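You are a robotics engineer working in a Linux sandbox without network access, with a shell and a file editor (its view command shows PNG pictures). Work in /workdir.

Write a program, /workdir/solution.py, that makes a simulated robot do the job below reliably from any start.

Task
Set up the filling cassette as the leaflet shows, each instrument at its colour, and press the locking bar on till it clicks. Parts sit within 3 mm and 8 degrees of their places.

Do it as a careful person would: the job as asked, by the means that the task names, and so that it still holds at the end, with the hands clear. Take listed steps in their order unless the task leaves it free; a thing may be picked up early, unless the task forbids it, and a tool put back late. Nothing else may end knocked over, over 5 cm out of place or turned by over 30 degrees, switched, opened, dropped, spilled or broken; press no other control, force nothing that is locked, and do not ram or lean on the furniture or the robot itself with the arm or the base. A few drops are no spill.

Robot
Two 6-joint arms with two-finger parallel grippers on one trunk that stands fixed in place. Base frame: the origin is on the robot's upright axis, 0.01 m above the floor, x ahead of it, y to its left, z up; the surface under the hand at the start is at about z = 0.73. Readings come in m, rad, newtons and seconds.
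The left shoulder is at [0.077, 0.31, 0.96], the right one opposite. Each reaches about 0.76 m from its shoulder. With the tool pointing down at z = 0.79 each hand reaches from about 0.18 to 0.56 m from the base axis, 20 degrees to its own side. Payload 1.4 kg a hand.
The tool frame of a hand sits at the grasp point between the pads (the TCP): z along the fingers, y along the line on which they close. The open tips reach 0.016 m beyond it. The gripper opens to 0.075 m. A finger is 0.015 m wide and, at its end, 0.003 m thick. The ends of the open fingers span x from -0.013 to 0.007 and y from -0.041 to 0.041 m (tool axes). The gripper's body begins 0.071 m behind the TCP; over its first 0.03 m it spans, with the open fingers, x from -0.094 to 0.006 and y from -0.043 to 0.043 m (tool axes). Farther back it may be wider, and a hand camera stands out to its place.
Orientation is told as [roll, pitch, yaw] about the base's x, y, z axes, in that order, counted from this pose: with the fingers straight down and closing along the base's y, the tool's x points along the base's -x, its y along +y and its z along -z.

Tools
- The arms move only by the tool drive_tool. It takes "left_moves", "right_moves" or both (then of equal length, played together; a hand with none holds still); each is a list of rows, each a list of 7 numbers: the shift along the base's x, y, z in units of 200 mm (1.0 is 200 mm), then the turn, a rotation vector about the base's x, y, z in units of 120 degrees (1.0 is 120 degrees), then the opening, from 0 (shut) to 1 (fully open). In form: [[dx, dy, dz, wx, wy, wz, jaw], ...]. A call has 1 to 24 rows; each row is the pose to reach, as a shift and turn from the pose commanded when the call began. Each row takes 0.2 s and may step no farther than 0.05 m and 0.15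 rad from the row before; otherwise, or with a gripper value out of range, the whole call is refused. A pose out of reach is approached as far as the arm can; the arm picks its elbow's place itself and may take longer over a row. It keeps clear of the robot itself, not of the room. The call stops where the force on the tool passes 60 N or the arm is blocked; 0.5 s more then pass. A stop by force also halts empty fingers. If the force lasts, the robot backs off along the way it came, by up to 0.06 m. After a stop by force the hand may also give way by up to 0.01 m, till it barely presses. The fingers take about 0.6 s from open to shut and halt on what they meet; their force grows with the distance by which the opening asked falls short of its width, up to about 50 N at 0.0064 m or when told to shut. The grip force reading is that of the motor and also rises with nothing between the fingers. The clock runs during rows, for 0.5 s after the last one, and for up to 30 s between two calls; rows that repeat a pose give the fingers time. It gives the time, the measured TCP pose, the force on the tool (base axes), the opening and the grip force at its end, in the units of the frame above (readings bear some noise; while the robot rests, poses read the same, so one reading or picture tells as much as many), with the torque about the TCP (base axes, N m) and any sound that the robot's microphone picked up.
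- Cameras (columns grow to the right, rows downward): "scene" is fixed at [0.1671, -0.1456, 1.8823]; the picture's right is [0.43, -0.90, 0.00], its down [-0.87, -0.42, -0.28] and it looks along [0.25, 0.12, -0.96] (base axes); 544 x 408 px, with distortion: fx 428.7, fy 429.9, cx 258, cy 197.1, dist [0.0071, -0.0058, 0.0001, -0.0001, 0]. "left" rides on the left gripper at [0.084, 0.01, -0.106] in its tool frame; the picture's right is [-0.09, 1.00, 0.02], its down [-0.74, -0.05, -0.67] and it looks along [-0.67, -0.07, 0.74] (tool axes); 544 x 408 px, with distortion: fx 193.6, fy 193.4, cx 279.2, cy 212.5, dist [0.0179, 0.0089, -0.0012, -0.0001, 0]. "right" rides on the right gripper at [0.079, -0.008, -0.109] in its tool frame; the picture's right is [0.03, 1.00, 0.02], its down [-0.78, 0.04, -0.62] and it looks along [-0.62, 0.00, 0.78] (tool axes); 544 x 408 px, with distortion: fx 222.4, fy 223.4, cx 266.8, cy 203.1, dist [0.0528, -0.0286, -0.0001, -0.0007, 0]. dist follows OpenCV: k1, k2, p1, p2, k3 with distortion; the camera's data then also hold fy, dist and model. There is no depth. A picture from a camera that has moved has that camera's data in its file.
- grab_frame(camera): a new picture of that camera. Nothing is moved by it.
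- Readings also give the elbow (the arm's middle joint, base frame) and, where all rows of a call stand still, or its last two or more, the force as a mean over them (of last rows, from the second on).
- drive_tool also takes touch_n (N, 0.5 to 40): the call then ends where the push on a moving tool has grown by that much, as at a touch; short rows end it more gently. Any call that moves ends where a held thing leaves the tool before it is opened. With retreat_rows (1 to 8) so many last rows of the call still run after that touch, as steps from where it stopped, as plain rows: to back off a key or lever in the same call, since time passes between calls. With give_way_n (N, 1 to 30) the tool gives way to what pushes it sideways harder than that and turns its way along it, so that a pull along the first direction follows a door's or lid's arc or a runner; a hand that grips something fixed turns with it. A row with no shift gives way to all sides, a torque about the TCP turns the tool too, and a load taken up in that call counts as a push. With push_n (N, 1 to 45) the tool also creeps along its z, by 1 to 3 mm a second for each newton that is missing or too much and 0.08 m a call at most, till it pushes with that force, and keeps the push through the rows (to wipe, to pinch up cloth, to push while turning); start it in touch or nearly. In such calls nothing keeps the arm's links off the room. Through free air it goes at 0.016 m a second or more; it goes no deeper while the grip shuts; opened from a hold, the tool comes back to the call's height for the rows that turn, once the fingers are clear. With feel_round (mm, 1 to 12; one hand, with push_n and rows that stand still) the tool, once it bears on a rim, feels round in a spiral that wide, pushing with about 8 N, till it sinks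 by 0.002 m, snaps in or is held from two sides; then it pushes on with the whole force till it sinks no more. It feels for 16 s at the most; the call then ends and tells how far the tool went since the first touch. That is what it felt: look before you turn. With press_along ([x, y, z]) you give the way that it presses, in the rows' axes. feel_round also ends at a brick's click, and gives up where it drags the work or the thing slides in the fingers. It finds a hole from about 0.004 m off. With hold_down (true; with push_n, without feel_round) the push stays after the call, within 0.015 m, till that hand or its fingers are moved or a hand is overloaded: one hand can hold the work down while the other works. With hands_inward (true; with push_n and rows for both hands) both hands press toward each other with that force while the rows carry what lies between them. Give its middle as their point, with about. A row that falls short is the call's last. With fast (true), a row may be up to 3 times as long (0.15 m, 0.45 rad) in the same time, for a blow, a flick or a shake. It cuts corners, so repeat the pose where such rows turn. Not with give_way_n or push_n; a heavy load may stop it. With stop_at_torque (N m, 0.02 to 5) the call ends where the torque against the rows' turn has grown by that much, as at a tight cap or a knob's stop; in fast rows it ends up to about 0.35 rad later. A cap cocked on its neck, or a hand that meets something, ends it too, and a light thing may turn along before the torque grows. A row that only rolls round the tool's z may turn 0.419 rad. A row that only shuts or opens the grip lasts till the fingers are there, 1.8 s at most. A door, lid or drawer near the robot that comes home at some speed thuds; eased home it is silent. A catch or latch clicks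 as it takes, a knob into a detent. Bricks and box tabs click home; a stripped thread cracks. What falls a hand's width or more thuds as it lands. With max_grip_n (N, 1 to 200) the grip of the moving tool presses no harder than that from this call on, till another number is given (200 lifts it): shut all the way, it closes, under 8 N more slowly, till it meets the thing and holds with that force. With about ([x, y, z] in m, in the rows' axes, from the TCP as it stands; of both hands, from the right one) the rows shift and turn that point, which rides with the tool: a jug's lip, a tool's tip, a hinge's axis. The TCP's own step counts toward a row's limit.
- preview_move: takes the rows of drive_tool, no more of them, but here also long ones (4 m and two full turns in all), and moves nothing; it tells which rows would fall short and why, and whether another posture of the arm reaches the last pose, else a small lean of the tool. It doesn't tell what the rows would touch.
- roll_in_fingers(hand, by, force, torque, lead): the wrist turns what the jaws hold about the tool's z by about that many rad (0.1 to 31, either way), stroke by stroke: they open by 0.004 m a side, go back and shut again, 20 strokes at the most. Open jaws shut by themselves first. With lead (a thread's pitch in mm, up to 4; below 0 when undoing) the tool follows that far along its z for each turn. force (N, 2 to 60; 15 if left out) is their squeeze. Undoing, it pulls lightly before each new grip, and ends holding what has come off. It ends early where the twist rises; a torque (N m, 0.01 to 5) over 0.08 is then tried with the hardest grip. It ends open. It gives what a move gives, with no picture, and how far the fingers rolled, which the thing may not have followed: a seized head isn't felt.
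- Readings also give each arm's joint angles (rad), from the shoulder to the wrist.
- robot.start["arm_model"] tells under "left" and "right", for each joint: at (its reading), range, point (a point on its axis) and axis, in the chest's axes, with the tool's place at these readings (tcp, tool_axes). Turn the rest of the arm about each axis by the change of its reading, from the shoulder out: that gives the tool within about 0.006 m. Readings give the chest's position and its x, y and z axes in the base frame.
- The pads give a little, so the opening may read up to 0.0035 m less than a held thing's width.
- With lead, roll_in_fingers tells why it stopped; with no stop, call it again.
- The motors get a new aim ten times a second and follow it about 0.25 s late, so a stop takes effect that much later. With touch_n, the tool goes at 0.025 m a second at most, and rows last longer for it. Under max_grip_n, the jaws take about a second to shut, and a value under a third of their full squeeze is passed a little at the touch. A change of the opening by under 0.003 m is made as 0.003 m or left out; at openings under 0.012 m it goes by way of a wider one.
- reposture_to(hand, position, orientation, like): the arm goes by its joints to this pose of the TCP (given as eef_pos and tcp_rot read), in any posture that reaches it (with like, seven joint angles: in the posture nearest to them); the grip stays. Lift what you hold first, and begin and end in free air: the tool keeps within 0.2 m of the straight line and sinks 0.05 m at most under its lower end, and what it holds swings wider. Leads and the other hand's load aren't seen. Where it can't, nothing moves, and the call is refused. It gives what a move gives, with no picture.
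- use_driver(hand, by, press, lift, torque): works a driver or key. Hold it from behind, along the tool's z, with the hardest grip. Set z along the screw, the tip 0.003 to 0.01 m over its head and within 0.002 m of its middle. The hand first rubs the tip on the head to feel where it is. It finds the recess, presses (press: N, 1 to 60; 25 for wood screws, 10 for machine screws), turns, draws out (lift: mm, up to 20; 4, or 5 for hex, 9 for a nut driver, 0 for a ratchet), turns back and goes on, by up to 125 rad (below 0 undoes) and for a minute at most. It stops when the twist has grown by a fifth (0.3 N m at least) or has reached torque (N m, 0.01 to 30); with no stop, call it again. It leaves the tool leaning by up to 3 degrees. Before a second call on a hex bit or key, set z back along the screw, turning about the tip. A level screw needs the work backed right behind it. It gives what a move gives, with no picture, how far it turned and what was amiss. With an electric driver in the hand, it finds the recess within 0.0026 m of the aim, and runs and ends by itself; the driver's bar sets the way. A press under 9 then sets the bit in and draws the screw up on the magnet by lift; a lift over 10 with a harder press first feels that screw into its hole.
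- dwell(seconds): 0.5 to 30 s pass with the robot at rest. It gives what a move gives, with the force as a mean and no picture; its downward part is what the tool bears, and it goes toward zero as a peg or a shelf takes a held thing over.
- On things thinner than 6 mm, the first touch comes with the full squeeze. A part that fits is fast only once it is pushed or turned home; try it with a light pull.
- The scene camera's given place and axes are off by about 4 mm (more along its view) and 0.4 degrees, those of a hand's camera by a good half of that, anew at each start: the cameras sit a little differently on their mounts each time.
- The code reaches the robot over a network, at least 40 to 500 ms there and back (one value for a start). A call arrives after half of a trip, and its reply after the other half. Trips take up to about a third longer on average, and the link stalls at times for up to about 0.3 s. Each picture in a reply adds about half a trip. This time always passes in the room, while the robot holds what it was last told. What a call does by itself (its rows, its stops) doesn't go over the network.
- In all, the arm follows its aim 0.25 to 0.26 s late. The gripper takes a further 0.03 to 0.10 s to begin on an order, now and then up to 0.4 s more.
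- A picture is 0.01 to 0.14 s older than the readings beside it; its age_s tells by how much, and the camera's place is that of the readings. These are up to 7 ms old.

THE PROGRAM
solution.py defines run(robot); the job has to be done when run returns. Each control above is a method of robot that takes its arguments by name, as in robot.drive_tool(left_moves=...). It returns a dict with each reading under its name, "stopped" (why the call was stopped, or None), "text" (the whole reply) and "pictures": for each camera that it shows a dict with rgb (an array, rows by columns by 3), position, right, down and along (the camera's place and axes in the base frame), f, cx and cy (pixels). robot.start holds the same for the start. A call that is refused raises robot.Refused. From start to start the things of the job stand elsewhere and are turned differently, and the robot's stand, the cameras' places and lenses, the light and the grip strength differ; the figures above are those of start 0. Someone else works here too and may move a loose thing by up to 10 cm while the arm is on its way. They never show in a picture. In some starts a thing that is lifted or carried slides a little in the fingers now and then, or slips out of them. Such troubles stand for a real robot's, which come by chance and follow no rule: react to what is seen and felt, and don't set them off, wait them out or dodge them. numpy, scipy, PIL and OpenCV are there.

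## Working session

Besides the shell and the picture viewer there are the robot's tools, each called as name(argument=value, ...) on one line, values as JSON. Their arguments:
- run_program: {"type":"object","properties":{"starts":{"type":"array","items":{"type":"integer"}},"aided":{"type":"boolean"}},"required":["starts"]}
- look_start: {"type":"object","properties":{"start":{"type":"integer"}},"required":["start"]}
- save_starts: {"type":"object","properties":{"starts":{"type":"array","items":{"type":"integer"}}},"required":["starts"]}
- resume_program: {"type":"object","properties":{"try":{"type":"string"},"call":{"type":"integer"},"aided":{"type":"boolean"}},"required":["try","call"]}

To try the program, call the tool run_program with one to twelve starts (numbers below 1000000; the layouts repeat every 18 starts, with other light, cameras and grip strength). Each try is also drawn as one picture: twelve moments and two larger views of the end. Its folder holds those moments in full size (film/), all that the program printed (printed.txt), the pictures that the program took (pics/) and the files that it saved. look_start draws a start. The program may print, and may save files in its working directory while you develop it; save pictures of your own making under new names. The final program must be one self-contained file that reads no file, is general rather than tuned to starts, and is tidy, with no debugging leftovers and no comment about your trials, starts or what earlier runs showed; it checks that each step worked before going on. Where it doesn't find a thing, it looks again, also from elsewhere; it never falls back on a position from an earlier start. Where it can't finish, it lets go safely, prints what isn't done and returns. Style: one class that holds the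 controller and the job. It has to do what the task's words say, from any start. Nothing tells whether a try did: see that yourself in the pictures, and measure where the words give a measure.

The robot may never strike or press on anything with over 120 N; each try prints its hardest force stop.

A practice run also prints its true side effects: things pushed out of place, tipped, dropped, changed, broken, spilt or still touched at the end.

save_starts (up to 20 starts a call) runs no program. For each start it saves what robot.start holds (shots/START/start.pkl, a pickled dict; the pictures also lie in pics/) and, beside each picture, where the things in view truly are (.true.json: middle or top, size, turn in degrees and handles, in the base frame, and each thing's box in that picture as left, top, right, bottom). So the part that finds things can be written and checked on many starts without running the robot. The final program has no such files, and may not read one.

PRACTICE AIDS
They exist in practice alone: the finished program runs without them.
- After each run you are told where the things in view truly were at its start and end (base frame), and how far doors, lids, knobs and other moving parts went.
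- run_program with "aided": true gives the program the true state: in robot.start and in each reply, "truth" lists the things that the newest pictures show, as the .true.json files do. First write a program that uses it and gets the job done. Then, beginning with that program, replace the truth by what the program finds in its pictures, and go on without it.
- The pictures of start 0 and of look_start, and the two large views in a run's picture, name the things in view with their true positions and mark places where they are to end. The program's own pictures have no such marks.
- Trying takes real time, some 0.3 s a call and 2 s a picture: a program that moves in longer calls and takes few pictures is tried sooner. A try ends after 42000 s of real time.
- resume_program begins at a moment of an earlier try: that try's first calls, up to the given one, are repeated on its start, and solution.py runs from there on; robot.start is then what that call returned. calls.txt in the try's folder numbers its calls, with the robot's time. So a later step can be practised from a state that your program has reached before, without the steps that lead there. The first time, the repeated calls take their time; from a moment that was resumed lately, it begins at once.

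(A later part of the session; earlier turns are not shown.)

run_program(starts=[82,83,84,85,86,87,88,89,90,91,92,93])

```text
start 82: the program ran to its end; ended at 896 s after 476 calls; force stops 0; side effects: none; picture: runs/042_start82/film.png
truly, at the start (base frame, m): filling cassette middle [0.506, -0.07, 0.756], turned 155.0 degrees; silicone rail middle [0.428, -0.379, 0.754], turned 80.0 degrees; silicone rail middle [0.468, -0.395, 0.754], turned 83.0 degrees; red mirror middle [0.517, 0.193, 0.759], turned -87.0 degrees; orange explorer middle [0.512, 0.28, 0.759], turned -87.0 degrees; yellow pocket probe middle [0.521, 0.135, 0.759], turned -87.0 degrees; green excavator middle [0.509, 0.338, 0.759], turned -87.0 degrees; blue plugger middle [0.514, 0.251, 0.759], turned -87.0 degrees; purple burnisher middle [0.52, 0.164, 0.759], turned -87.0 degrees; white liner applicator middle [0.511, 0.308, 0.759], turned -87.0 degrees; black composite paddle middle [0.516, 0.221, 0.759], turned -87.0 degrees; red bur stand middle [0.571, -0.355, 0.763], turned -131.0 degrees; liner cup middle [0.569, -0.42, 0.758], turned 60.0 degrees; pellet holder middle [0.563, -0.521, 0.762], turned 31.0 degrees; locking bar middle [0.511, -0.407, 0.754], turned 87.0 degrees; cream fittings tray middle [0.495, -0.406, 0.744], turned -93.0 degrees
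truly, at the end (base frame, m): filling cassette middle [0.506, -0.07, 0.756], turned 155.0 degrees; silicone rail middle [0.545, -0.044, 0.754], turned 155.0 degrees; silicone rail middle [0.511, -0.117, 0.754], turned 155.0 degrees; red mirror middle [0.609, -0.119, 0.759], turned 155.0 degrees; orange explorer middle [0.587, -0.107, 0.759], turned 155.0 degrees; yellow pocket probe middle [0.563, -0.098, 0.759], turned -25.0 degrees; green excavator middle [0.54, -0.086, 0.759], turned 155.0 degrees; blue plugger middle [0.516, -0.075, 0.759], turned 155.0 degrees; purple burnisher middle [0.494, -0.063, 0.759], turned 155.0 degrees; white liner applicator middle [0.468, -0.054, 0.759], turned 155.0 degrees; black composite paddle middle [0.446, -0.041, 0.759], turned 155.0 degrees; red bur stand middle [0.378, -0.07, 0.763], turned 155.0 degrees; liner cup middle [0.402, -0.018, 0.758], turned 79.0 degrees; pellet holder middle [0.426, 0.034, 0.762], turned 80.0 degrees; locking bar middle [0.528, -0.08, 0.775], turned 155.0 degrees; cream fittings tray middle [0.495, -0.406, 0.744], turned -93.0 degrees
The cassette is set up, and the locking bar has clicked.

start 83: the program ran to its end; ended at 1351 s after 666 calls; force stops 0; side effects: none; picture: runs/042_start83/film.png
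truly, at the start (base frame, m): filling cassette middle [0.479, -0.121, 0.749], turned 178.0 degrees; silicone rail middle [0.424, -0.468, 0.748], turned 92.0 degrees; silicone rail middle [0.478, -0.438, 0.748], turned 90.0 degrees; red mirror middle [0.495, 0.144, 0.752], turned -76.0 degrees; orange explorer middle [0.475, 0.226, 0.752], turned -76.0 degrees; yellow pocket probe middle [0.51, 0.09, 0.752], turned -76.0 degrees; green excavator middle [0.462, 0.28, 0.752], turned -76.0 degrees; blue plugger middle [0.482, 0.199, 0.752], turned -76.0 degrees; purple burnisher middle [0.503, 0.117, 0.752], turned -76.0 degrees; white liner applicator middle [0.469, 0.252, 0.752], turned -76.0 degrees; black composite paddle middle [0.489, 0.171, 0.752], turned -76.0 degrees; red bur stand middle [0.556, -0.377, 0.757], turned -91.0 degrees; liner cup middle [0.572, -0.449, 0.752], turned 16.0 degrees; pellet holder middle [0.552, -0.531, 0.755], turned 173.0 degrees; locking bar middle [0.51, -0.464, 0.748], turned 89.0 degrees; cream fittings tray middle [0.498, -0.454, 0.738], turned -94.0 degrees
truly, at the end (base frame, m): filling cassette middle [0.486, -0.118, 0.749], turned 177.0 degrees; silicone rail middle [0.507, -0.159, 0.748], turned 177.0 degrees; silicone rail middle [0.512, -0.081, 0.748], turned 176.0 degrees; red mirror middle [0.597, -0.126, 0.752], turned 177.0 degrees; orange explorer middle [0.572, -0.123, 0.752], turned 176.0 degrees; yellow pocket probe middle [0.547, -0.123, 0.752], turned -3.0 degrees; green excavator middle [0.522, -0.121, 0.752], turned 176.0 degrees; blue plugger middle [0.498, -0.119, 0.752], turned 177.0 degrees; purple burnisher middle [0.472, -0.117, 0.752], turned 177.0 degrees; white liner applicator middle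 [0.448, -0.118, 0.752], turned 177.0 degrees; black composite paddle middle [0.423, -0.113, 0.752], turned 176.0 degrees; red bur stand middle [0.371, -0.164, 0.756], turned 177.0 degrees; liner cup middle [0.374, -0.109, 0.752], turned -14.0 degrees; pellet holder middle [0.378, -0.054, 0.755], turned -131.0 degrees; locking bar middle [0.509, -0.12, 0.768], turned 177.0 degrees; cream fittings tray middle [0.498, -0.454, 0.738], turned -94.0 degrees
The cassette is set up, and the locking bar has clicked.

start 84: the program ran to its end; ended at 899 s after 543 calls; force stops 0; side effects: none; picture: runs/042_start84/film.png
truly, at the start (base frame, m): filling cassette middle [0.524, -0.045, 0.758], turned 11.0 degrees; silicone rail middle [0.473, -0.393, 0.757], turned -81.0 degrees; silicone rail middle [0.524, -0.37, 0.757], turned 84.0 degrees; red mirror middle [0.511, 0.163, 0.761], turned -95.0 degrees; orange explorer middle [0.518, 0.244, 0.761], turned -95.0 degrees; yellow pocket probe middle [0.507, 0.11, 0.761], turned -95.0 degrees; green excavator middle [0.522, 0.296, 0.761], turned -95.0 degrees; blue plugger middle [0.516, 0.217, 0.761], turned -95.0 degrees; purple burnisher middle [0.509, 0.137, 0.761], turned -95.0 degrees; white liner applicator middle [0.52, 0.27, 0.761], turned -95.0 degrees; black composite paddle middle [0.514, 0.19, 0.761], turned -95.0 degrees; red bur stand middle [0.613, -0.296, 0.765], turned -54.0 degrees; liner cup middle [0.62, -0.412, 0.761], turned -109.0 degrees; pellet holder middle [0.593, -0.477, 0.764], turned -145.0 degrees; locking bar middle [0.56, -0.371, 0.757], turned 87.0 degrees; cream fittings tray middle [0.546, -0.383, 0.747], turned -93.0 degrees
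truly, at the end (base frame, m): filling cassette middle [0.524, -0.045, 0.758], turned 11.0 degrees; silicone rail middle [0.509, -0.085, 0.756], turned 11.0 degrees; silicone rail middle [0.495, -0.012, 0.756], turned -169.0 degrees; red mirror middle [0.419, -0.064, 0.761], turned 11.0 degrees; orange explorer middle [0.443, -0.06, 0.761], turned -168.0 degrees; yellow pocket probe middle [0.467, -0.056, 0.761], turned -169.0 degrees; green excavator middle [0.49, -0.051, 0.761], turned -168.0 degrees; blue plugger middle [0.513, -0.046, 0.761], turned -169.0 degrees; purple burnisher middle [0.537, -0.041, 0.761], turned -169.0 degrees; white liner applicator middle [0.561, -0.037, 0.761], turned -169.0 degrees; black composite paddle middle [0.585, -0.034, 0.761], turned -169.0 degrees; red bur stand middle [0.621, 0.026, 0.765], turned 11.0 degrees; liner cup middle [0.631, -0.027, 0.76], turned -68.0 degrees; pellet holder middle [0.641, -0.078, 0.763], turned -109.0 degrees; locking bar middle [0.502, -0.049, 0.775], turned -169.0 degrees; cream fittings tray middle [0.546, -0.383, 0.747], turned -93.0 degrees
The cassette is set up, and the locking bar has clicked.

start 85: the program ran to its end; ended at 759 s after 430 calls; force stops 0; side effects: none; picture: runs/042_start85/film.png
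truly, at the start (base frame, m): filling cassette middle [0.456, -0.171, 0.75], turned -96.0 degrees; silicone rail middle [0.369, -0.463, 0.748], turned 81.0 degrees; silicone rail middle [0.42, -0.495, 0.748], turned 93.0 degrees; red mirror middle [0.459, 0.107, 0.753], turned -89.0 degrees; orange explorer middle [0.457, 0.195, 0.753], turned -89.0 degrees; yellow pocket probe middle [0.461, 0.049, 0.753], turned -89.0 degrees; green excavator middle [0.456, 0.253, 0.753], turned -89.0 degrees; blue plugger middle [0.458, 0.166, 0.753], turned -89.0 degrees; purple burnisher middle [0.46, 0.078, 0.753], turned -89.0 degrees; white liner applicator middle [0.456, 0.224, 0.753], turned -89.0 degrees; black composite paddle middle [0.459, 0.136, 0.753], turned -89.0 degrees; red bur stand middle [0.503, -0.401, 0.757], turned 92.0 degrees; liner cup middle [0.533, -0.474, 0.752], turned -78.0 degrees; pellet holder middle [0.51, -0.536, 0.756], turned -170.0 degrees; locking bar middle [0.469, -0.476, 0.748], turned 97.0 degrees; cream fittings tray middle [0.442, -0.482, 0.738], turned -89.0 degrees
truly, at the end (base frame, m): filling cassette middle [0.456, -0.171, 0.75], turned -96.0 degrees; silicone rail middle [0.418, -0.142, 0.748], turned 84.0 degrees; silicone rail middle [0.499, -0.151, 0.748], turned 84.0 degrees; red mirror middle [0.467, -0.055, 0.753], turned -96.0 degrees; orange explorer middle [0.465, -0.081, 0.753], turned -96.0 degrees; yellow pocket probe middle [0.464, -0.107, 0.753], turned -96.0 degrees; green excavator middle [0.46, -0.134, 0.753], turned -96.0 degrees; blue plugger middle [0.457, -0.159, 0.753], turned -96.0 degrees; purple burnisher middle [0.454, -0.186, 0.753], turned -96.0 degrees; white liner applicator middle [0.451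, -0.213, 0.753], turned -96.0 degrees; black composite paddle middle [0.448, -0.237, 0.753], turned -96.0 degrees; red bur stand middle [0.499, -0.294, 0.757], turned -96.0 degrees; liner cup middle [0.441, -0.288, 0.752], turned -9.0 degrees; pellet holder middle [0.383, -0.282, 0.756], turned -100.0 degrees; locking bar middle [0.459, -0.147, 0.769], turned 84.0 degrees; cream fittings tray middle [0.442, -0.482, 0.738], turned -89.0 degrees
The cassette is set up, and the locking bar has clicked.

start 86: the program ran to its end; ended at 880 s after 533 calls; force stops 0; side effects: none; picture: runs/042_start86/film.png
truly, at the start (base frame, m): filling cassette middle [0.439, -0.115, 0.754], turned -84.0 degrees; silicone rail middle [0.39, -0.447, 0.752], turned -102.0 degrees; silicone rail middle [0.43, -0.435, 0.752], turned 77.0 degrees; red mirror middle [0.412, 0.15, 0.757], turned -82.0 degrees; orange explorer middle [0.4, 0.238, 0.757], turned -82.0 degrees; yellow pocket probe middle [0.421, 0.092, 0.757], turned -82.0 degrees; green excavator middle [0.404, 0.209, 0.757], turned 98.0 degrees; blue plugger middle [0.392, 0.296, 0.757], turned 98.0 degrees; purple burnisher middle [0.416, 0.121, 0.757], turned -82.0 degrees; white liner applicator middle [0.408, 0.179, 0.757], turned -82.0 degrees; black composite paddle middle [0.396, 0.267, 0.757], turned -82.0 degrees; red bur stand middle [0.529, -0.378, 0.761], turned 101.0 degrees; liner cup middle [0.524, -0.444, 0.756], turned 173.0 degrees; pellet holder middle [0.501, -0.53, 0.76], turned 8.0 degrees; locking bar middle [0.469, -0.452, 0.752], turned 80.0 degrees; cream fittings tray middle [0.453, -0.449, 0.741], turned -100.0 degrees
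truly, at the end (base frame, m): filling cassette middle [0.439, -0.114, 0.754], turned -84.0 degrees; silicone rail middle [0.396, -0.094, 0.752], turned -84.0 degrees; silicone rail middle [0.477, -0.085, 0.752], turned 96.0 degrees; red mirror middle [0.426, 0.002, 0.757], turned -84.0 degrees; orange explorer middle [0.43, -0.024, 0.757], turned -84.0 degrees; yellow pocket probe middle [0.431, -0.05, 0.757], turned -84.0 degrees; green excavator middle [0.434, -0.077, 0.757], turned 96.0 degrees; blue plugger middle [0.437, -0.103, 0.757], turned 96.0 degrees; purple burnisher middle [0.44, -0.13, 0.757], turned -84.0 degrees; white liner applicator middle [0.444, -0.155, 0.757], turned -84.0 degrees; black composite paddle middle [0.447, -0.181, 0.757], turned -84.0 degrees; red bur stand middle [0.508, -0.227, 0.761], turned -83.0 degrees; liner cup middle [0.449, -0.233, 0.756], turned -106.0 degrees; pellet holder middle [0.391, -0.239, 0.76], turned 89.0 degrees; locking bar middle [0.437, -0.09, 0.773], turned 96.0 degrees; cream fittings tray middle [0.453, -0.449, 0.741], turned -100.0 degrees
The cassette is set up, and the locking bar has clicked.

start 87: the program ran to its end; ended at 816 s after 463 calls; force stops 0; side effects: none; picture: runs/042_start87/film.png
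truly, at the start (base frame, m): filling cassette middle [0.448, -0.131, 0.76], turned -98.0 degrees; silicone rail middle [0.361, -0.411, 0.759], turned 86.0 degrees; silicone rail middle [0.396, -0.449, 0.759], turned 90.0 degrees; red mirror middle [0.481, 0.109, 0.763], turned -96.0 degrees; orange explorer middle [0.491, 0.194, 0.763], turned -96.0 degrees; yellow pocket probe middle [0.475, 0.052, 0.763], turned -96.0 degrees; green excavator middle [0.497, 0.251, 0.763], turned -96.0 degrees; blue plugger middle [0.488, 0.166, 0.763], turned -96.0 degrees; purple burnisher middle [0.478, 0.081, 0.763], turned -96.0 degrees; white liner applicator middle [0.494, 0.222, 0.763], turned -96.0 degrees; black composite paddle middle [0.484, 0.137, 0.763], turned -96.0 degrees; red bur stand middle [0.517, -0.388, 0.768], turned -65.0 degrees; liner cup middle [0.516, -0.45, 0.763], turned -172.0 degrees; pellet holder middle [0.499, -0.487, 0.766], turned -65.0 degrees; locking bar middle [0.449, -0.424, 0.759], turned 79.0 degrees; cream fittings tray middle [0.431, -0.438, 0.748], turned -100.0 degrees
truly, at the end (base frame, m): filling cassette middle [0.448, -0.131, 0.76], turned -98.0 degrees; silicone rail middle [0.413, -0.102, 0.758], turned 82.0 degrees; silicone rail middle [0.491, -0.113, 0.758], turned 82.0 degrees; red mirror middle [0.465, -0.019, 0.763], turned -99.0 degrees; orange explorer middle [0.462, -0.045, 0.763], turned -98.0 degrees; yellow pocket probe middle [0.458, -0.07, 0.763], turned -98.0 degrees; green excavator middle [0.454, -0.094, 0.763], turned -98.0 degrees; blue plugger middle [0.451, -0.12, 0.763], turned -98.0 degrees; purple burnisher middle [0.446, -0.145, 0.763], turned -98.0 degrees; white liner applicator middle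 [0.442, -0.171, 0.763], turned -98.0 degrees; black composite paddle middle [0.439, -0.195, 0.763], turned -98.0 degrees; red bur stand middle [0.486, -0.253, 0.767], turned 81.0 degrees; liner cup middle [0.429, -0.244, 0.762], turned -105.0 degrees; pellet holder middle [0.373, -0.236, 0.766], turned 12.0 degrees; locking bar middle [0.452, -0.108, 0.779], turned 82.0 degrees; cream fittings tray middle [0.431, -0.438, 0.748], turned -100.0 degrees
The cassette is set up, and the locking bar has clicked.

start 88: the program ran to its end; ended at 892 s after 441 calls; force stops 0; side effects: none; picture: runs/042_start88/film.png
truly, at the start (base frame, m): filling cassette middle [0.393, -0.106, 0.753], turned -88.0 degrees; silicone rail middle [0.305, -0.424, 0.751], turned 91.0 degrees; silicone rail middle [0.347, -0.399, 0.751], turned 93.0 degrees; red mirror middle [0.378, 0.154, 0.756], turned -91.0 degrees; orange explorer middle [0.382, 0.275, 0.756], turned 89.0 degrees; yellow pocket probe middle [0.377, 0.093, 0.756], turned -91.0 degrees; green excavator middle [0.382, 0.306, 0.756], turned -91.0 degrees; blue plugger middle [0.38, 0.215, 0.756], turned -91.0 degrees; purple burnisher middle [0.378, 0.123, 0.756], turned -91.0 degrees; white liner applicator middle [0.381, 0.246, 0.756], turned 89.0 degrees; black composite paddle middle [0.379, 0.183, 0.756], turned -91.0 degrees; red bur stand middle [0.441, -0.352, 0.76], turned 92.0 degrees; liner cup middle [0.458, -0.422, 0.755], turned -148.0 degrees; pellet holder middle [0.448, -0.476, 0.758], turned 180.0 degrees; locking bar middle [0.396, -0.434, 0.751], turned 94.0 degrees; cream fittings tray middle [0.388, -0.421, 0.739], turned -87.0 degrees
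truly, at the end (base frame, m): filling cassette middle [0.393, -0.106, 0.753], turned -88.0 degrees; silicone rail middle [0.35, -0.082, 0.751], turned 92.0 degrees; silicone rail middle [0.435, -0.079, 0.751], turned 92.0 degrees; red mirror middle [0.388, 0.016, 0.756], turned -88.0 degrees; orange explorer middle [0.389, -0.012, 0.756], turned 92.0 degrees; yellow pocket probe middle [0.39, -0.039, 0.756], turned -88.0 degrees; green excavator middle [0.391, -0.067, 0.756], turned -88.0 degrees; blue plugger middle [0.392, -0.094, 0.756], turned -88.0 degrees; purple burnisher middle [0.393, -0.121, 0.756], turned -88.0 degrees; white liner applicator middle [0.394, -0.15, 0.756], turned 92.0 degrees; black composite paddle middle [0.395, -0.177, 0.756], turned -88.0 degrees; red bur stand middle [0.455, -0.228, 0.761], turned -88.0 degrees; liner cup middle [0.394, -0.23, 0.755], turned -70.0 degrees; pellet holder middle [0.334, -0.232, 0.759], turned -102.0 degrees; locking bar middle [0.392, -0.081, 0.773], turned 92.0 degrees; cream fittings tray middle [0.388, -0.421, 0.739], turned -87.0 degrees
The cassette is set up, and the locking bar has clicked.

start 89: the program ran to its end; ended at 705 s after 443 calls; force stops 0; side effects: none; picture: runs/042_start89/film.png
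truly, at the start (base frame, m): filling cassette middle [0.468, -0.118, 0.768], turned -85.0 degrees; silicone rail middle [0.429, -0.41, 0.767], turned 102.0 degrees; silicone rail middle [0.478, -0.425, 0.767], turned 93.0 degrees; red mirror middle [0.449, 0.17, 0.772], turned -95.0 degrees; orange explorer middle [0.457, 0.259, 0.772], turned -95.0 degrees; yellow pocket probe middle [0.445, 0.109, 0.772], turned -95.0 degrees; green excavator middle [0.462, 0.319, 0.772], turned -95.0 degrees; blue plugger middle [0.455, 0.229, 0.772], turned -95.0 degrees; purple burnisher middle [0.46, 0.288, 0.772], turned 85.0 degrees; white liner applicator middle [0.447, 0.14, 0.772], turned 85.0 degrees; black composite paddle middle [0.452, 0.199, 0.772], turned -95.0 degrees; red bur stand middle [0.559, -0.34, 0.776], turned 87.0 degrees; liner cup middle [0.574, -0.389, 0.771], turned -20.0 degrees; pellet holder middle [0.56, -0.496, 0.774], turned -76.0 degrees; locking bar middle [0.509, -0.414, 0.767], turned 96.0 degrees; cream fittings tray middle [0.494, -0.415, 0.756], turned -84.0 degrees
truly, at the end (base frame, m): filling cassette middle [0.468, -0.118, 0.768], turned -85.0 degrees; silicone rail middle [0.425, -0.096, 0.766], turned 95.0 degrees; silicone rail middle [0.508, -0.089, 0.766], turned 95.0 degrees; red mirror middle [0.458, 0.001, 0.771], turned -85.0 degrees; orange explorer middle [0.461, -0.026, 0.771], turned -85.0 degrees; yellow pocket probe middle [0.463, -0.053, 0.771], turned -85.0 degrees; green excavator middle [0.465, -0.079, 0.771], turned -85.0 degrees; blue plugger middle [0.466, -0.107, 0.771], turned -85.0 degrees; purple burnisher middle [0.469, -0.133, 0.771], turned 95.0 degrees; white liner applicator middle [0.472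, -0.159, 0.771], turned 95.0 degrees; black composite paddle middle [0.475, -0.186, 0.771], turned -85.0 degrees; red bur stand middle [0.535, -0.233, 0.776], turned 95.0 degrees; liner cup middle [0.475, -0.238, 0.771], turned 47.0 degrees; pellet holder middle [0.416, -0.243, 0.774], turned -9.0 degrees; locking bar middle [0.466, -0.093, 0.788], turned 95.0 degrees; cream fittings tray middle [0.494, -0.415, 0.756], turned -84.0 degrees
The cassette is set up, and the locking bar has clicked.

start 90: the program ran to its end; ended at 903 s after 461 calls; force stops 0; side effects: none; picture: runs/042_start90/film.png
truly, at the start (base frame, m): filling cassette middle [0.468, -0.162, 0.749], turned 98.0 degrees; silicone rail middle [0.468, -0.479, 0.747], turned 89.0 degrees; silicone rail middle [0.501, -0.474, 0.747], turned 93.0 degrees; red mirror middle [0.487, 0.116, 0.752], turned -84.0 degrees; orange explorer middle [0.478, 0.206, 0.752], turned -84.0 degrees; yellow pocket probe middle [0.494, 0.056, 0.752], turned -84.0 degrees; green excavator middle [0.471, 0.266, 0.752], turned -84.0 degrees; blue plugger middle [0.481, 0.176, 0.752], turned -84.0 degrees; purple burnisher middle [0.49, 0.086, 0.752], turned -84.0 degrees; white liner applicator middle [0.475, 0.235, 0.752], turned -84.0 degrees; black composite paddle middle [0.484, 0.145, 0.752], turned -84.0 degrees; red bur stand middle [0.608, -0.372, 0.756], turned 10.0 degrees; liner cup middle [0.587, -0.458, 0.751], turned -168.0 degrees; pellet holder middle [0.626, -0.559, 0.754], turned -9.0 degrees; locking bar middle [0.546, -0.482, 0.747], turned 99.0 degrees; grey drying tray middle [0.482, 0.161, 0.744], turned -84.0 degrees
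truly, at the end (base frame, m): filling cassette middle [0.468, -0.162, 0.749], turned 98.0 degrees; silicone rail middle [0.513, -0.181, 0.747], turned 98.0 degrees; silicone rail middle [0.43, -0.192, 0.747], turned 98.0 degrees; red mirror middle [0.485, -0.28, 0.752], turned 98.0 degrees; orange explorer middle [0.479, -0.253, 0.752], turned -82.0 degrees; yellow pocket probe middle [0.477, -0.226, 0.752], turned -82.0 degrees; green excavator middle [0.472, -0.2, 0.752], turned -82.0 degrees; blue plugger middle [0.469, -0.173, 0.752], turned -82.0 degrees; purple burnisher middle [0.465, -0.146, 0.752], turned -82.0 degrees; white liner applicator middle [0.463, -0.12, 0.752], turned -82.0 degrees; black composite paddle middle [0.459, -0.093, 0.752], turned -82.0 degrees; red bur stand middle [0.395, -0.049, 0.756], turned 98.0 degrees; liner cup middle [0.455, -0.041, 0.751], turned -69.0 degrees; pellet holder middle [0.514, -0.034, 0.755], turned 72.0 degrees; locking bar middle [0.471, -0.186, 0.768], turned 98.0 degrees; cream fittings tray middle [0.531, -0.473, 0.736], turned -87.0 degrees
The cassette is set up, and the locking bar has clicked.

start 91: the program ran to its end; ended at 701 s after 405 calls; force stops 0; side effects: none; picture: runs/042_start91/film.png
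truly, at the start (base frame, m): filling cassette middle [0.45, 0.002, 0.751], turned -86.0 degrees; silicone rail middle [0.385, -0.34, 0.749], turned 97.0 degrees; silicone rail middle [0.416, -0.331, 0.749], turned -79.0 degrees; red mirror middle [0.427, 0.271, 0.754], turned -79.0 degrees; orange explorer middle [0.41, 0.362, 0.754], turned -79.0 degrees; yellow pocket probe middle [0.439, 0.211, 0.754], turned -79.0 degrees; green excavator middle [0.399, 0.421, 0.754], turned -79.0 degrees; blue plugger middle [0.416, 0.332, 0.754], turned -79.0 degrees; purple burnisher middle [0.433, 0.241, 0.754], turned -79.0 degrees; white liner applicator middle [0.405, 0.391, 0.754], turned -79.0 degrees; black composite paddle middle [0.422, 0.301, 0.754], turned -79.0 degrees; red bur stand middle [0.515, -0.25, 0.758], turned 154.0 degrees; liner cup middle [0.506, -0.304, 0.753], turned 144.0 degrees; pellet holder middle [0.529, -0.395, 0.756], turned 120.0 degrees; locking bar middle [0.471, -0.321, 0.749], turned 95.0 degrees; grey drying tray middle [0.419, 0.316, 0.746], turned -79.0 degrees
truly, at the end (base frame, m): filling cassette middle [0.451, 0.002, 0.751], turned -86.0 degrees; silicone rail middle [0.407, 0.025, 0.749], turned 94.0 degrees; silicone rail middle [0.491, 0.031, 0.749], turned -86.0 degrees; red mirror middle [0.441, 0.124, 0.754], turned -86.0 degrees; orange explorer middle [0.444, 0.097, 0.754], turned -86.0 degrees; yellow pocket probe middle [0.445, 0.069, 0.754], turned -86.0 degrees; green excavator middle [0.448, 0.042, 0.754], turned -86.0 degrees; blue plugger middle [0.449, 0.015, 0.754], turned -86.0 degrees; purple burnisher middle [0.451, -0.013, 0.754], turned -86.0 degrees; white liner applicator middle [0.454, -0.04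, 0.754], turned -86.0 degrees; black composite paddle middle [0.455, -0.068, 0.754], turned -86.0 degrees; red bur stand middle [0.518, -0.116, 0.758], turned -86.0 degrees; liner cup middle [0.457, -0.122, 0.753], turned -151.0 degrees; pellet holder middle [0.396, -0.126, 0.757], turned -175.0 degrees; locking bar middle [0.449, 0.027, 0.771], turned 94.0 degrees; grey drying tray middle [0.419, 0.316, 0.746], turned -79.0 degrees
The cassette is set up, and the locking bar has clicked.

start 92: the program ran to its end; ended at 684 s after 424 calls; force stops 0; side effects: none; picture: runs/042_start92/film.png
truly, at the start (base frame, m): filling cassette middle [0.469, 0.002, 0.753], turned -80.0 degrees; silicone rail middle [0.466, -0.325, 0.752], turned 108.0 degrees; silicone rail middle [0.507, -0.329, 0.752], turned 116.0 degrees; red mirror middle [0.457, 0.268, 0.756], turned -103.0 degrees; orange explorer middle [0.475, 0.347, 0.756], turned -103.0 degrees; yellow pocket probe middle [0.446, 0.216, 0.756], turned -103.0 degrees; green excavator middle [0.487, 0.399, 0.756], turned -103.0 degrees; blue plugger middle [0.469, 0.321, 0.756], turned -103.0 degrees; purple burnisher middle [0.451, 0.242, 0.756], turned -103.0 degrees; white liner applicator middle [0.481, 0.372, 0.756], turned -103.0 degrees; black composite paddle middle [0.463, 0.294, 0.756], turned -103.0 degrees; red bur stand middle [0.563, -0.217, 0.761], turned -148.0 degrees; liner cup middle [0.566, -0.283, 0.756], turned 128.0 degrees; pellet holder middle [0.605, -0.368, 0.759], turned -99.0 degrees; locking bar middle [0.535, -0.305, 0.752], turned 111.0 degrees; cream fittings tray middle [0.52, -0.311, 0.742], turned -69.0 degrees
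truly, at the end (base frame, m): filling cassette middle [0.469, 0.002, 0.753], turned -80.0 degrees; silicone rail middle [0.429, 0.019, 0.752], turned 100.0 degrees; silicone rail middle [0.502, 0.031, 0.752], turned 100.0 degrees; red mirror middle [0.451, 0.108, 0.756], turned -80.0 degrees; orange explorer middle [0.456, 0.085, 0.756], turned -80.0 degrees; yellow pocket probe middle [0.46, 0.061, 0.756], turned -80.0 degrees; green excavator middle [0.464, 0.037, 0.756], turned -80.0 degrees; blue plugger middle [0.468, 0.013, 0.756], turned -80.0 degrees; purple burnisher middle [0.472, -0.01, 0.756], turned -80.0 degrees; white liner applicator middle [0.476, -0.034, 0.756], turned -80.0 degrees; black composite paddle middle [0.479, -0.058, 0.756], turned -80.0 degrees; red bur stand middle [0.537, -0.096, 0.76], turned -81.0 degrees; liner cup middle [0.485, -0.105, 0.755], turned -151.0 degrees; pellet holder middle [0.432, -0.113, 0.759], turned -18.0 degrees; locking bar middle [0.465, 0.024, 0.771], turned 99.0 degrees; cream fittings tray middle [0.52, -0.311, 0.742], turned -69.0 degrees
The cassette is set up, and the locking bar has clicked.

start 93: the program ran to its end; ended at 719 s after 462 calls; force stops 0; side effects: none; picture: runs/042_start93/film.png
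truly, at the start (base frame, m): filling cassette middle [0.394, -0.124, 0.752], turned -91.0 degrees; silicone rail middle [0.289, -0.443, 0.75], turned 96.0 degrees; silicone rail middle [0.339, -0.434, 0.75], turned 101.0 degrees; red mirror middle [0.373, 0.153, 0.755], turned -84.0 degrees; orange explorer middle [0.363, 0.245, 0.755], turned -84.0 degrees; yellow pocket probe middle [0.38, 0.094, 0.755], turned -84.0 degrees; green excavator middle [0.357, 0.305, 0.755], turned -84.0 degrees; blue plugger middle [0.367, 0.215, 0.755], turned -84.0 degrees; purple burnisher middle [0.377, 0.124, 0.755], turned -84.0 degrees; white liner applicator middle [0.36, 0.275, 0.755], turned -84.0 degrees; black composite paddle middle [0.37, 0.184, 0.755], turned -84.0 degrees; red bur stand middle [0.438, -0.378, 0.76], turned 85.0 degrees; liner cup middle [0.429, -0.441, 0.754], turned 169.0 degrees; pellet holder middle [0.423, -0.504, 0.758], turned -104.0 degrees; locking bar middle [0.385, -0.449, 0.75], turned 92.0 degrees; grey drying tray middle [0.368, 0.199, 0.747], turned -84.0 degrees
truly, at the end (base frame, m): filling cassette middle [0.394, -0.124, 0.752], turned -91.0 degrees; silicone rail middle [0.352, -0.097, 0.75], turned 89.0 degrees; silicone rail middle [0.437, -0.099, 0.75], turned 89.0 degrees; red mirror middle [0.396, -0.003, 0.755], turned -91.0 degrees; orange explorer middle [0.396, -0.029, 0.755], turned -91.0 degrees; yellow pocket probe middle [0.395, -0.057, 0.755], turned -91.0 degrees; green excavator middle [0.395, -0.085, 0.755], turned -91.0 degrees; blue plugger middle [0.394, -0.112, 0.755], turned -91.0 degrees; purple burnisher middle [0.393, -0.139, 0.755], turned -91.0 degrees; white liner applicator middle [0.394,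 -0.167, 0.755], turned -91.0 degrees; black composite paddle middle [0.392, -0.194, 0.755], turned -91.0 degrees; red bur stand middle [0.449, -0.248, 0.76], turned -91.0 degrees; liner cup middle [0.388, -0.248, 0.754], turned -116.0 degrees; pellet holder middle [0.329, -0.245, 0.758], turned -32.0 degrees; locking bar middle [0.394, -0.099, 0.772], turned 89.0 degrees; cream fittings tray middle [0.372, -0.445, 0.739], turned -86.0 degrees
The cassette is set up, and the locking bar has clicked.
```

```bash
cd /workdir && cat > e42.txt <<'EOF'
82: 506 -70 756 155;545 -44 754 155;511 -117 754 155;609 -119 759 155;587 -107 759 155;563 -98 759 -25;540 -86 759 155;516 -75 759 155;494 -63 759 155;468 -54 759 155;446 -41 759 155;378 -70 763 155;402 -18 758 79;426 34 762 80;528 -80 775 155
83: 486 -118 749 177;507 -159 748 177;512 -81 748 176;597 -126 752 177;572 -123 752 176;547 -123 752 -3;522 -121 752 176;498 -119 752 177;472 -117 752 177;448 -118 752 177;423 -113 752 176;371 -164 756 177;374 -109 752 -14;378 -54 755 -131;509 -120 768 177
84: 524 -45 758 11;509 -85 756 11;495 -12 756 -169;419 -64 761 11;443 -60 761 -168;467 -56 761 -169;490 -51 761 -168;513 -46 761 -169;537 -41 761 -169;561 -37 761 -169;585 -34 761 -169;621 26 765 11;631 -27 760 -68;641 -78 763 -109;502 -49 775 -169
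85: 456 -171 750 -96;418 -142 748 84;499 -151 748 84;467 -55 753 -96;465 -81 753 -96;464 -107 753 -96;460 -134 753 -96;457 -159 753 -96;454 -186 753 -96;451 -213 753 -96;448 -237 753 -96;499 -294 757 -96;441 -288 752 -9;383 -282 756 -100;459 -147 769 84
86: 439 -114 754 -84;396 -94 752 -84;477 -85 752 96;426 2 757 -84;430 -24 757 -84;431 -50 757 -84;434 -77 757 96;437 -103 757 96;440 -130 757 -84;444 -155 757 -84;447 -181 757 -84;508 -227 761 -83;449 -233 756 -106;391 -239 760 89;437 -90 773 96
87: 448 -131 760 -98;413 -102 758 82;491 -113 758 82;465 -19 763 -99;462 -45 763 -98;458 -70 763 -98;454 -94 763 -98;451 -120 763 -98;446 -145 763 -98;442 -171 763 -98;439 -195 763 -98;486 -253 767 81;429 -244 762 -105;373 -236 766 12;452 -108 779 82
88: 393 -106 753 -88;350 -82 751 92;435 -79 751 92;388 16 756 -88;389 -12 756 92;390 -39 756 -88;391 -67 756 -88;392 -94 756 -88;393 -121 756 -88;394 -150 756 92;395 -177 756 -88;455 -228 761 -88;394 -230 755 -70;334 -232 759 -102;392 -81 773 92
89: 468 -118 768 -85;425 -96 766 95;508 -89 766 95;458 1 771 -85;461 -26 771 -85;463 -53 771 -85;465 -79 771 -85;466 -107 771 -85;469 -133 771 95;472 -159 771 95;475 -186 771 -85;535 -233 776 95;475 -238 771 47;416 -243 774 -9;466 -93 788 95
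90: 468 -162 749 98;513 -181 747 98;430 -192 747 98;485 -280 752 98;479 -253 752 -82;477 -226 752 -82;472 -200 752 -82;469 -173 752 -82;465 -146 752 -82;463 -120 752 -82;459 -93 752 -82;395 -49 756 98;455 -41 751 -69;514 -34 755 72;471 -186 768 98
91: 451 2 751 -86;407 25 749 94;491 31 749 -86;441 124 754 -86;444 97 754 -86;445 69 754 -86;448 42 754 -86;449 15 754 -86;451 -13 754 -86;454 -40 754 -86;455 -68 754 -86;518 -116 758 -86;457 -122 753 -151;396 -126 757 -175;449 27 771 94
92: 469 2 753 -80;429 19 752 100;502 31 752 100;451 108 756 -80;456 85 756 -80;460 61 756 -80;464 37 756 -80;468 13 756 -80;472 -10 756 -80;476 -34 756 -80;479 -58 756 -80;537 -96 760 -81;485 -105 755 -151;432 -113 759 -18;465 24 771 99
93: 394 -124 752 -91;352 -97 750 89;437 -99 750 89;396 -3 755 -91;396 -29 755 -91;395 -57 755 -91;395 -85 755 -91;394 -112 755 -91;393 -139 755 -91;394 -167 755 -91;392 -194 755 -91;449 -248 760 -91;388 -248 754 -116;329 -245 758 -32;394 -99 772 89
EOF
cat ends.py; python3 ends.py e42.txt; md5sum solution.py solution_v9.py; wc solution.py; ls runs | tail -15
```

```text
# offsets of the true end positions from the seats; rows: cassette, 2 rails, red..black, stand, cup, holder, bar (x y z yaw)
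import sys, numpy as np
from scipy.optimize import least_squares
N=['rail','rail','red','or','ye','gr','bl','pu','wh','bk','stand','cup','hold','bar']
S=np.array([(-24,40),(-24,-40)]+[(-115+26*k,0) for k in range(8)]+[(117,55),(117,-3),(117,-60),(-24,0)],float)
for line in open(sys.argv[1]):
    name,rest=line.split(':'); A=np.array([[float(x) for x in r.split()] for r in rest.split(';')]); c=A[0]; P=A[1:]
    def local(v):
        a=np.radians(c[3]+v[0]); R=np.array([[np.cos(a),np.sin(a)],[-np.sin(a),np.cos(a)]])
        L=(P[:,:2]-c[:2])@R.T; s=S.copy(); s[:2,1]=40*np.sign(L[:2,1]); return L-s*v[1]
    def f(v):
        E=local(v); E[2:10,1]=0; return E.ravel()
    v=least_squares(f,[0,1],bounds=([-.5,.8],[.5,1.2])).x; E=local(v); d=np.linalg.norm(E,axis=1)
    yaw=(P[:,3]-c[3]+90)%180-90; yaw[2]=(P[2,3]-c[3]+180)%360-180; yaw[11:13]=0
    print(name,'scale %.3f worst %.1f (%s) yaw %.0f'%(v[1],d.max(),N[d.argmax()],abs(yaw).max()),'dz',(P[:,2]-c[2]).astype(int),'along',E[2:10,1].round(1))
82 scale 0.996 worst 1.7 (wh) yaw 0 dz [-2 -2  3  3  3  3  3  3  3  3  7  2  6 19] along [ 0.5 -1.   1.1  0.   0.3 -1.2  1.7 -0.7]
83 scale 0.961 worst 2.7 (wh) yaw 1 dz [-1 -1  3  3  3  3  3  3  3  3  7  3  6 19] along [ 1.4 -0.1  1.4  0.9  0.3 -0.2  2.3 -1.2]
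84 scale 0.927 worst 1.5 (red) yaw 1 dz [-2 -2  3  3  3  3  3  3  3  3  7  2  5 17] along [ 1.5  0.9  0.2  0.6  1.1  1.4  0.7 -0.9]
85 scale 1.011 worst 1.6 (bk) yaw 0 dz [-2 -2  3  3  3  3  3  3  3  3  7  2  6 19] along [-1.2 -0.5  1.2  0.1 -0.3 -0.4 -0.6 -1. ]
86 scale 1.019 worst 1.1 (ye) yaw 1 dz [-2 -2  3  3  3  3  3  3  3  3  7  2  6 19] along [-0.4  0.8 -1.  -1.  -0.8 -0.7  0.5  0.7]
87 scale 0.983 worst 1.7 (or) yaw 1 dz [-2 -2  3  3  3  3  3  3  3  3  7  2  6 19] along [ 0.9  1.6  1.2  0.7  1.4  0.  -0.3  0.2]
88 scale 1.060 worst 1.0 (pu) yaw 0 dz [-2 -2  3  3  3  3  3  3  3  3  8  2  6 20] along [-0.9 -0.9 -0.8 -0.7 -0.6 -0.5 -0.5 -0.4]
89 scale 1.032 worst 1.5 (bk) yaw 0 dz [-2 -2  3  3  3  3  3  3  3  3  8  3  6 20] along [-0.1  0.7  0.4  0.3 -1.1 -0.3  0.6  1.3]
90 scale 1.036 worst 1.3 (red) yaw 0 dz [-2 -2  3  3  3  3  3  3  3  3  7  2  6 19] along [-1.3  1.1 -0.5  1.   0.5  0.9 -0.6 -0.2]
91 scale 1.059 worst 1.8 (bl) yaw 0 dz [-2 -2  3  3  3  3  3  3  3  3  7  2  6 20] along [-1.1 -0.1 -1.1 -0.1 -1.  -1.1 -0.1 -1.1]
92 scale 0.927 worst 1.8 (pu) yaw 1 dz [-1 -1  3  3  3  3  3  3  3  3  7  2  6 18] along [-0.1  1.   0.9  0.9  0.8  1.   0.9 -0.1]
93 scale 1.054 worst 1.2 (or) yaw 0 dz [-2 -2  3  3  3  3  3  3  3  3  8  2  6 20] along [-0.5  0.  -0.4  0.2 -0.3 -0.7  0.9 -0.5]
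2255f7a17cbf65f24f0d8a7dba48177a  solution.py
2255f7a17cbf65f24f0d8a7dba48177a  solution_v9.py
  1969  13550 105163 solution.py
041_start73
041_start77
041_start78
042_start82
042_start83
042_start84
042_start85
042_start86
042_start87
042_start88
042_start89
042_start90
042_start91
042_start92
042_start93
```

```bash
cd /workdir && ls runs/042_start83 && cat runs/042_start83/printed.txt | tail -20; ls shots | head -30; cat start0/pics/*.true.json 2>/dev/null | head -50
```

```text
calls.txt
film
film.png
pics
printed.txt
solution.py
The cassette is set up, and the locking bar has clicked.
0
1
10
11
12
13
14
15
16
17
18
19
2
20
21
22
23
24
25
26
27
28
29
3
30
31
32
33
34
35
```

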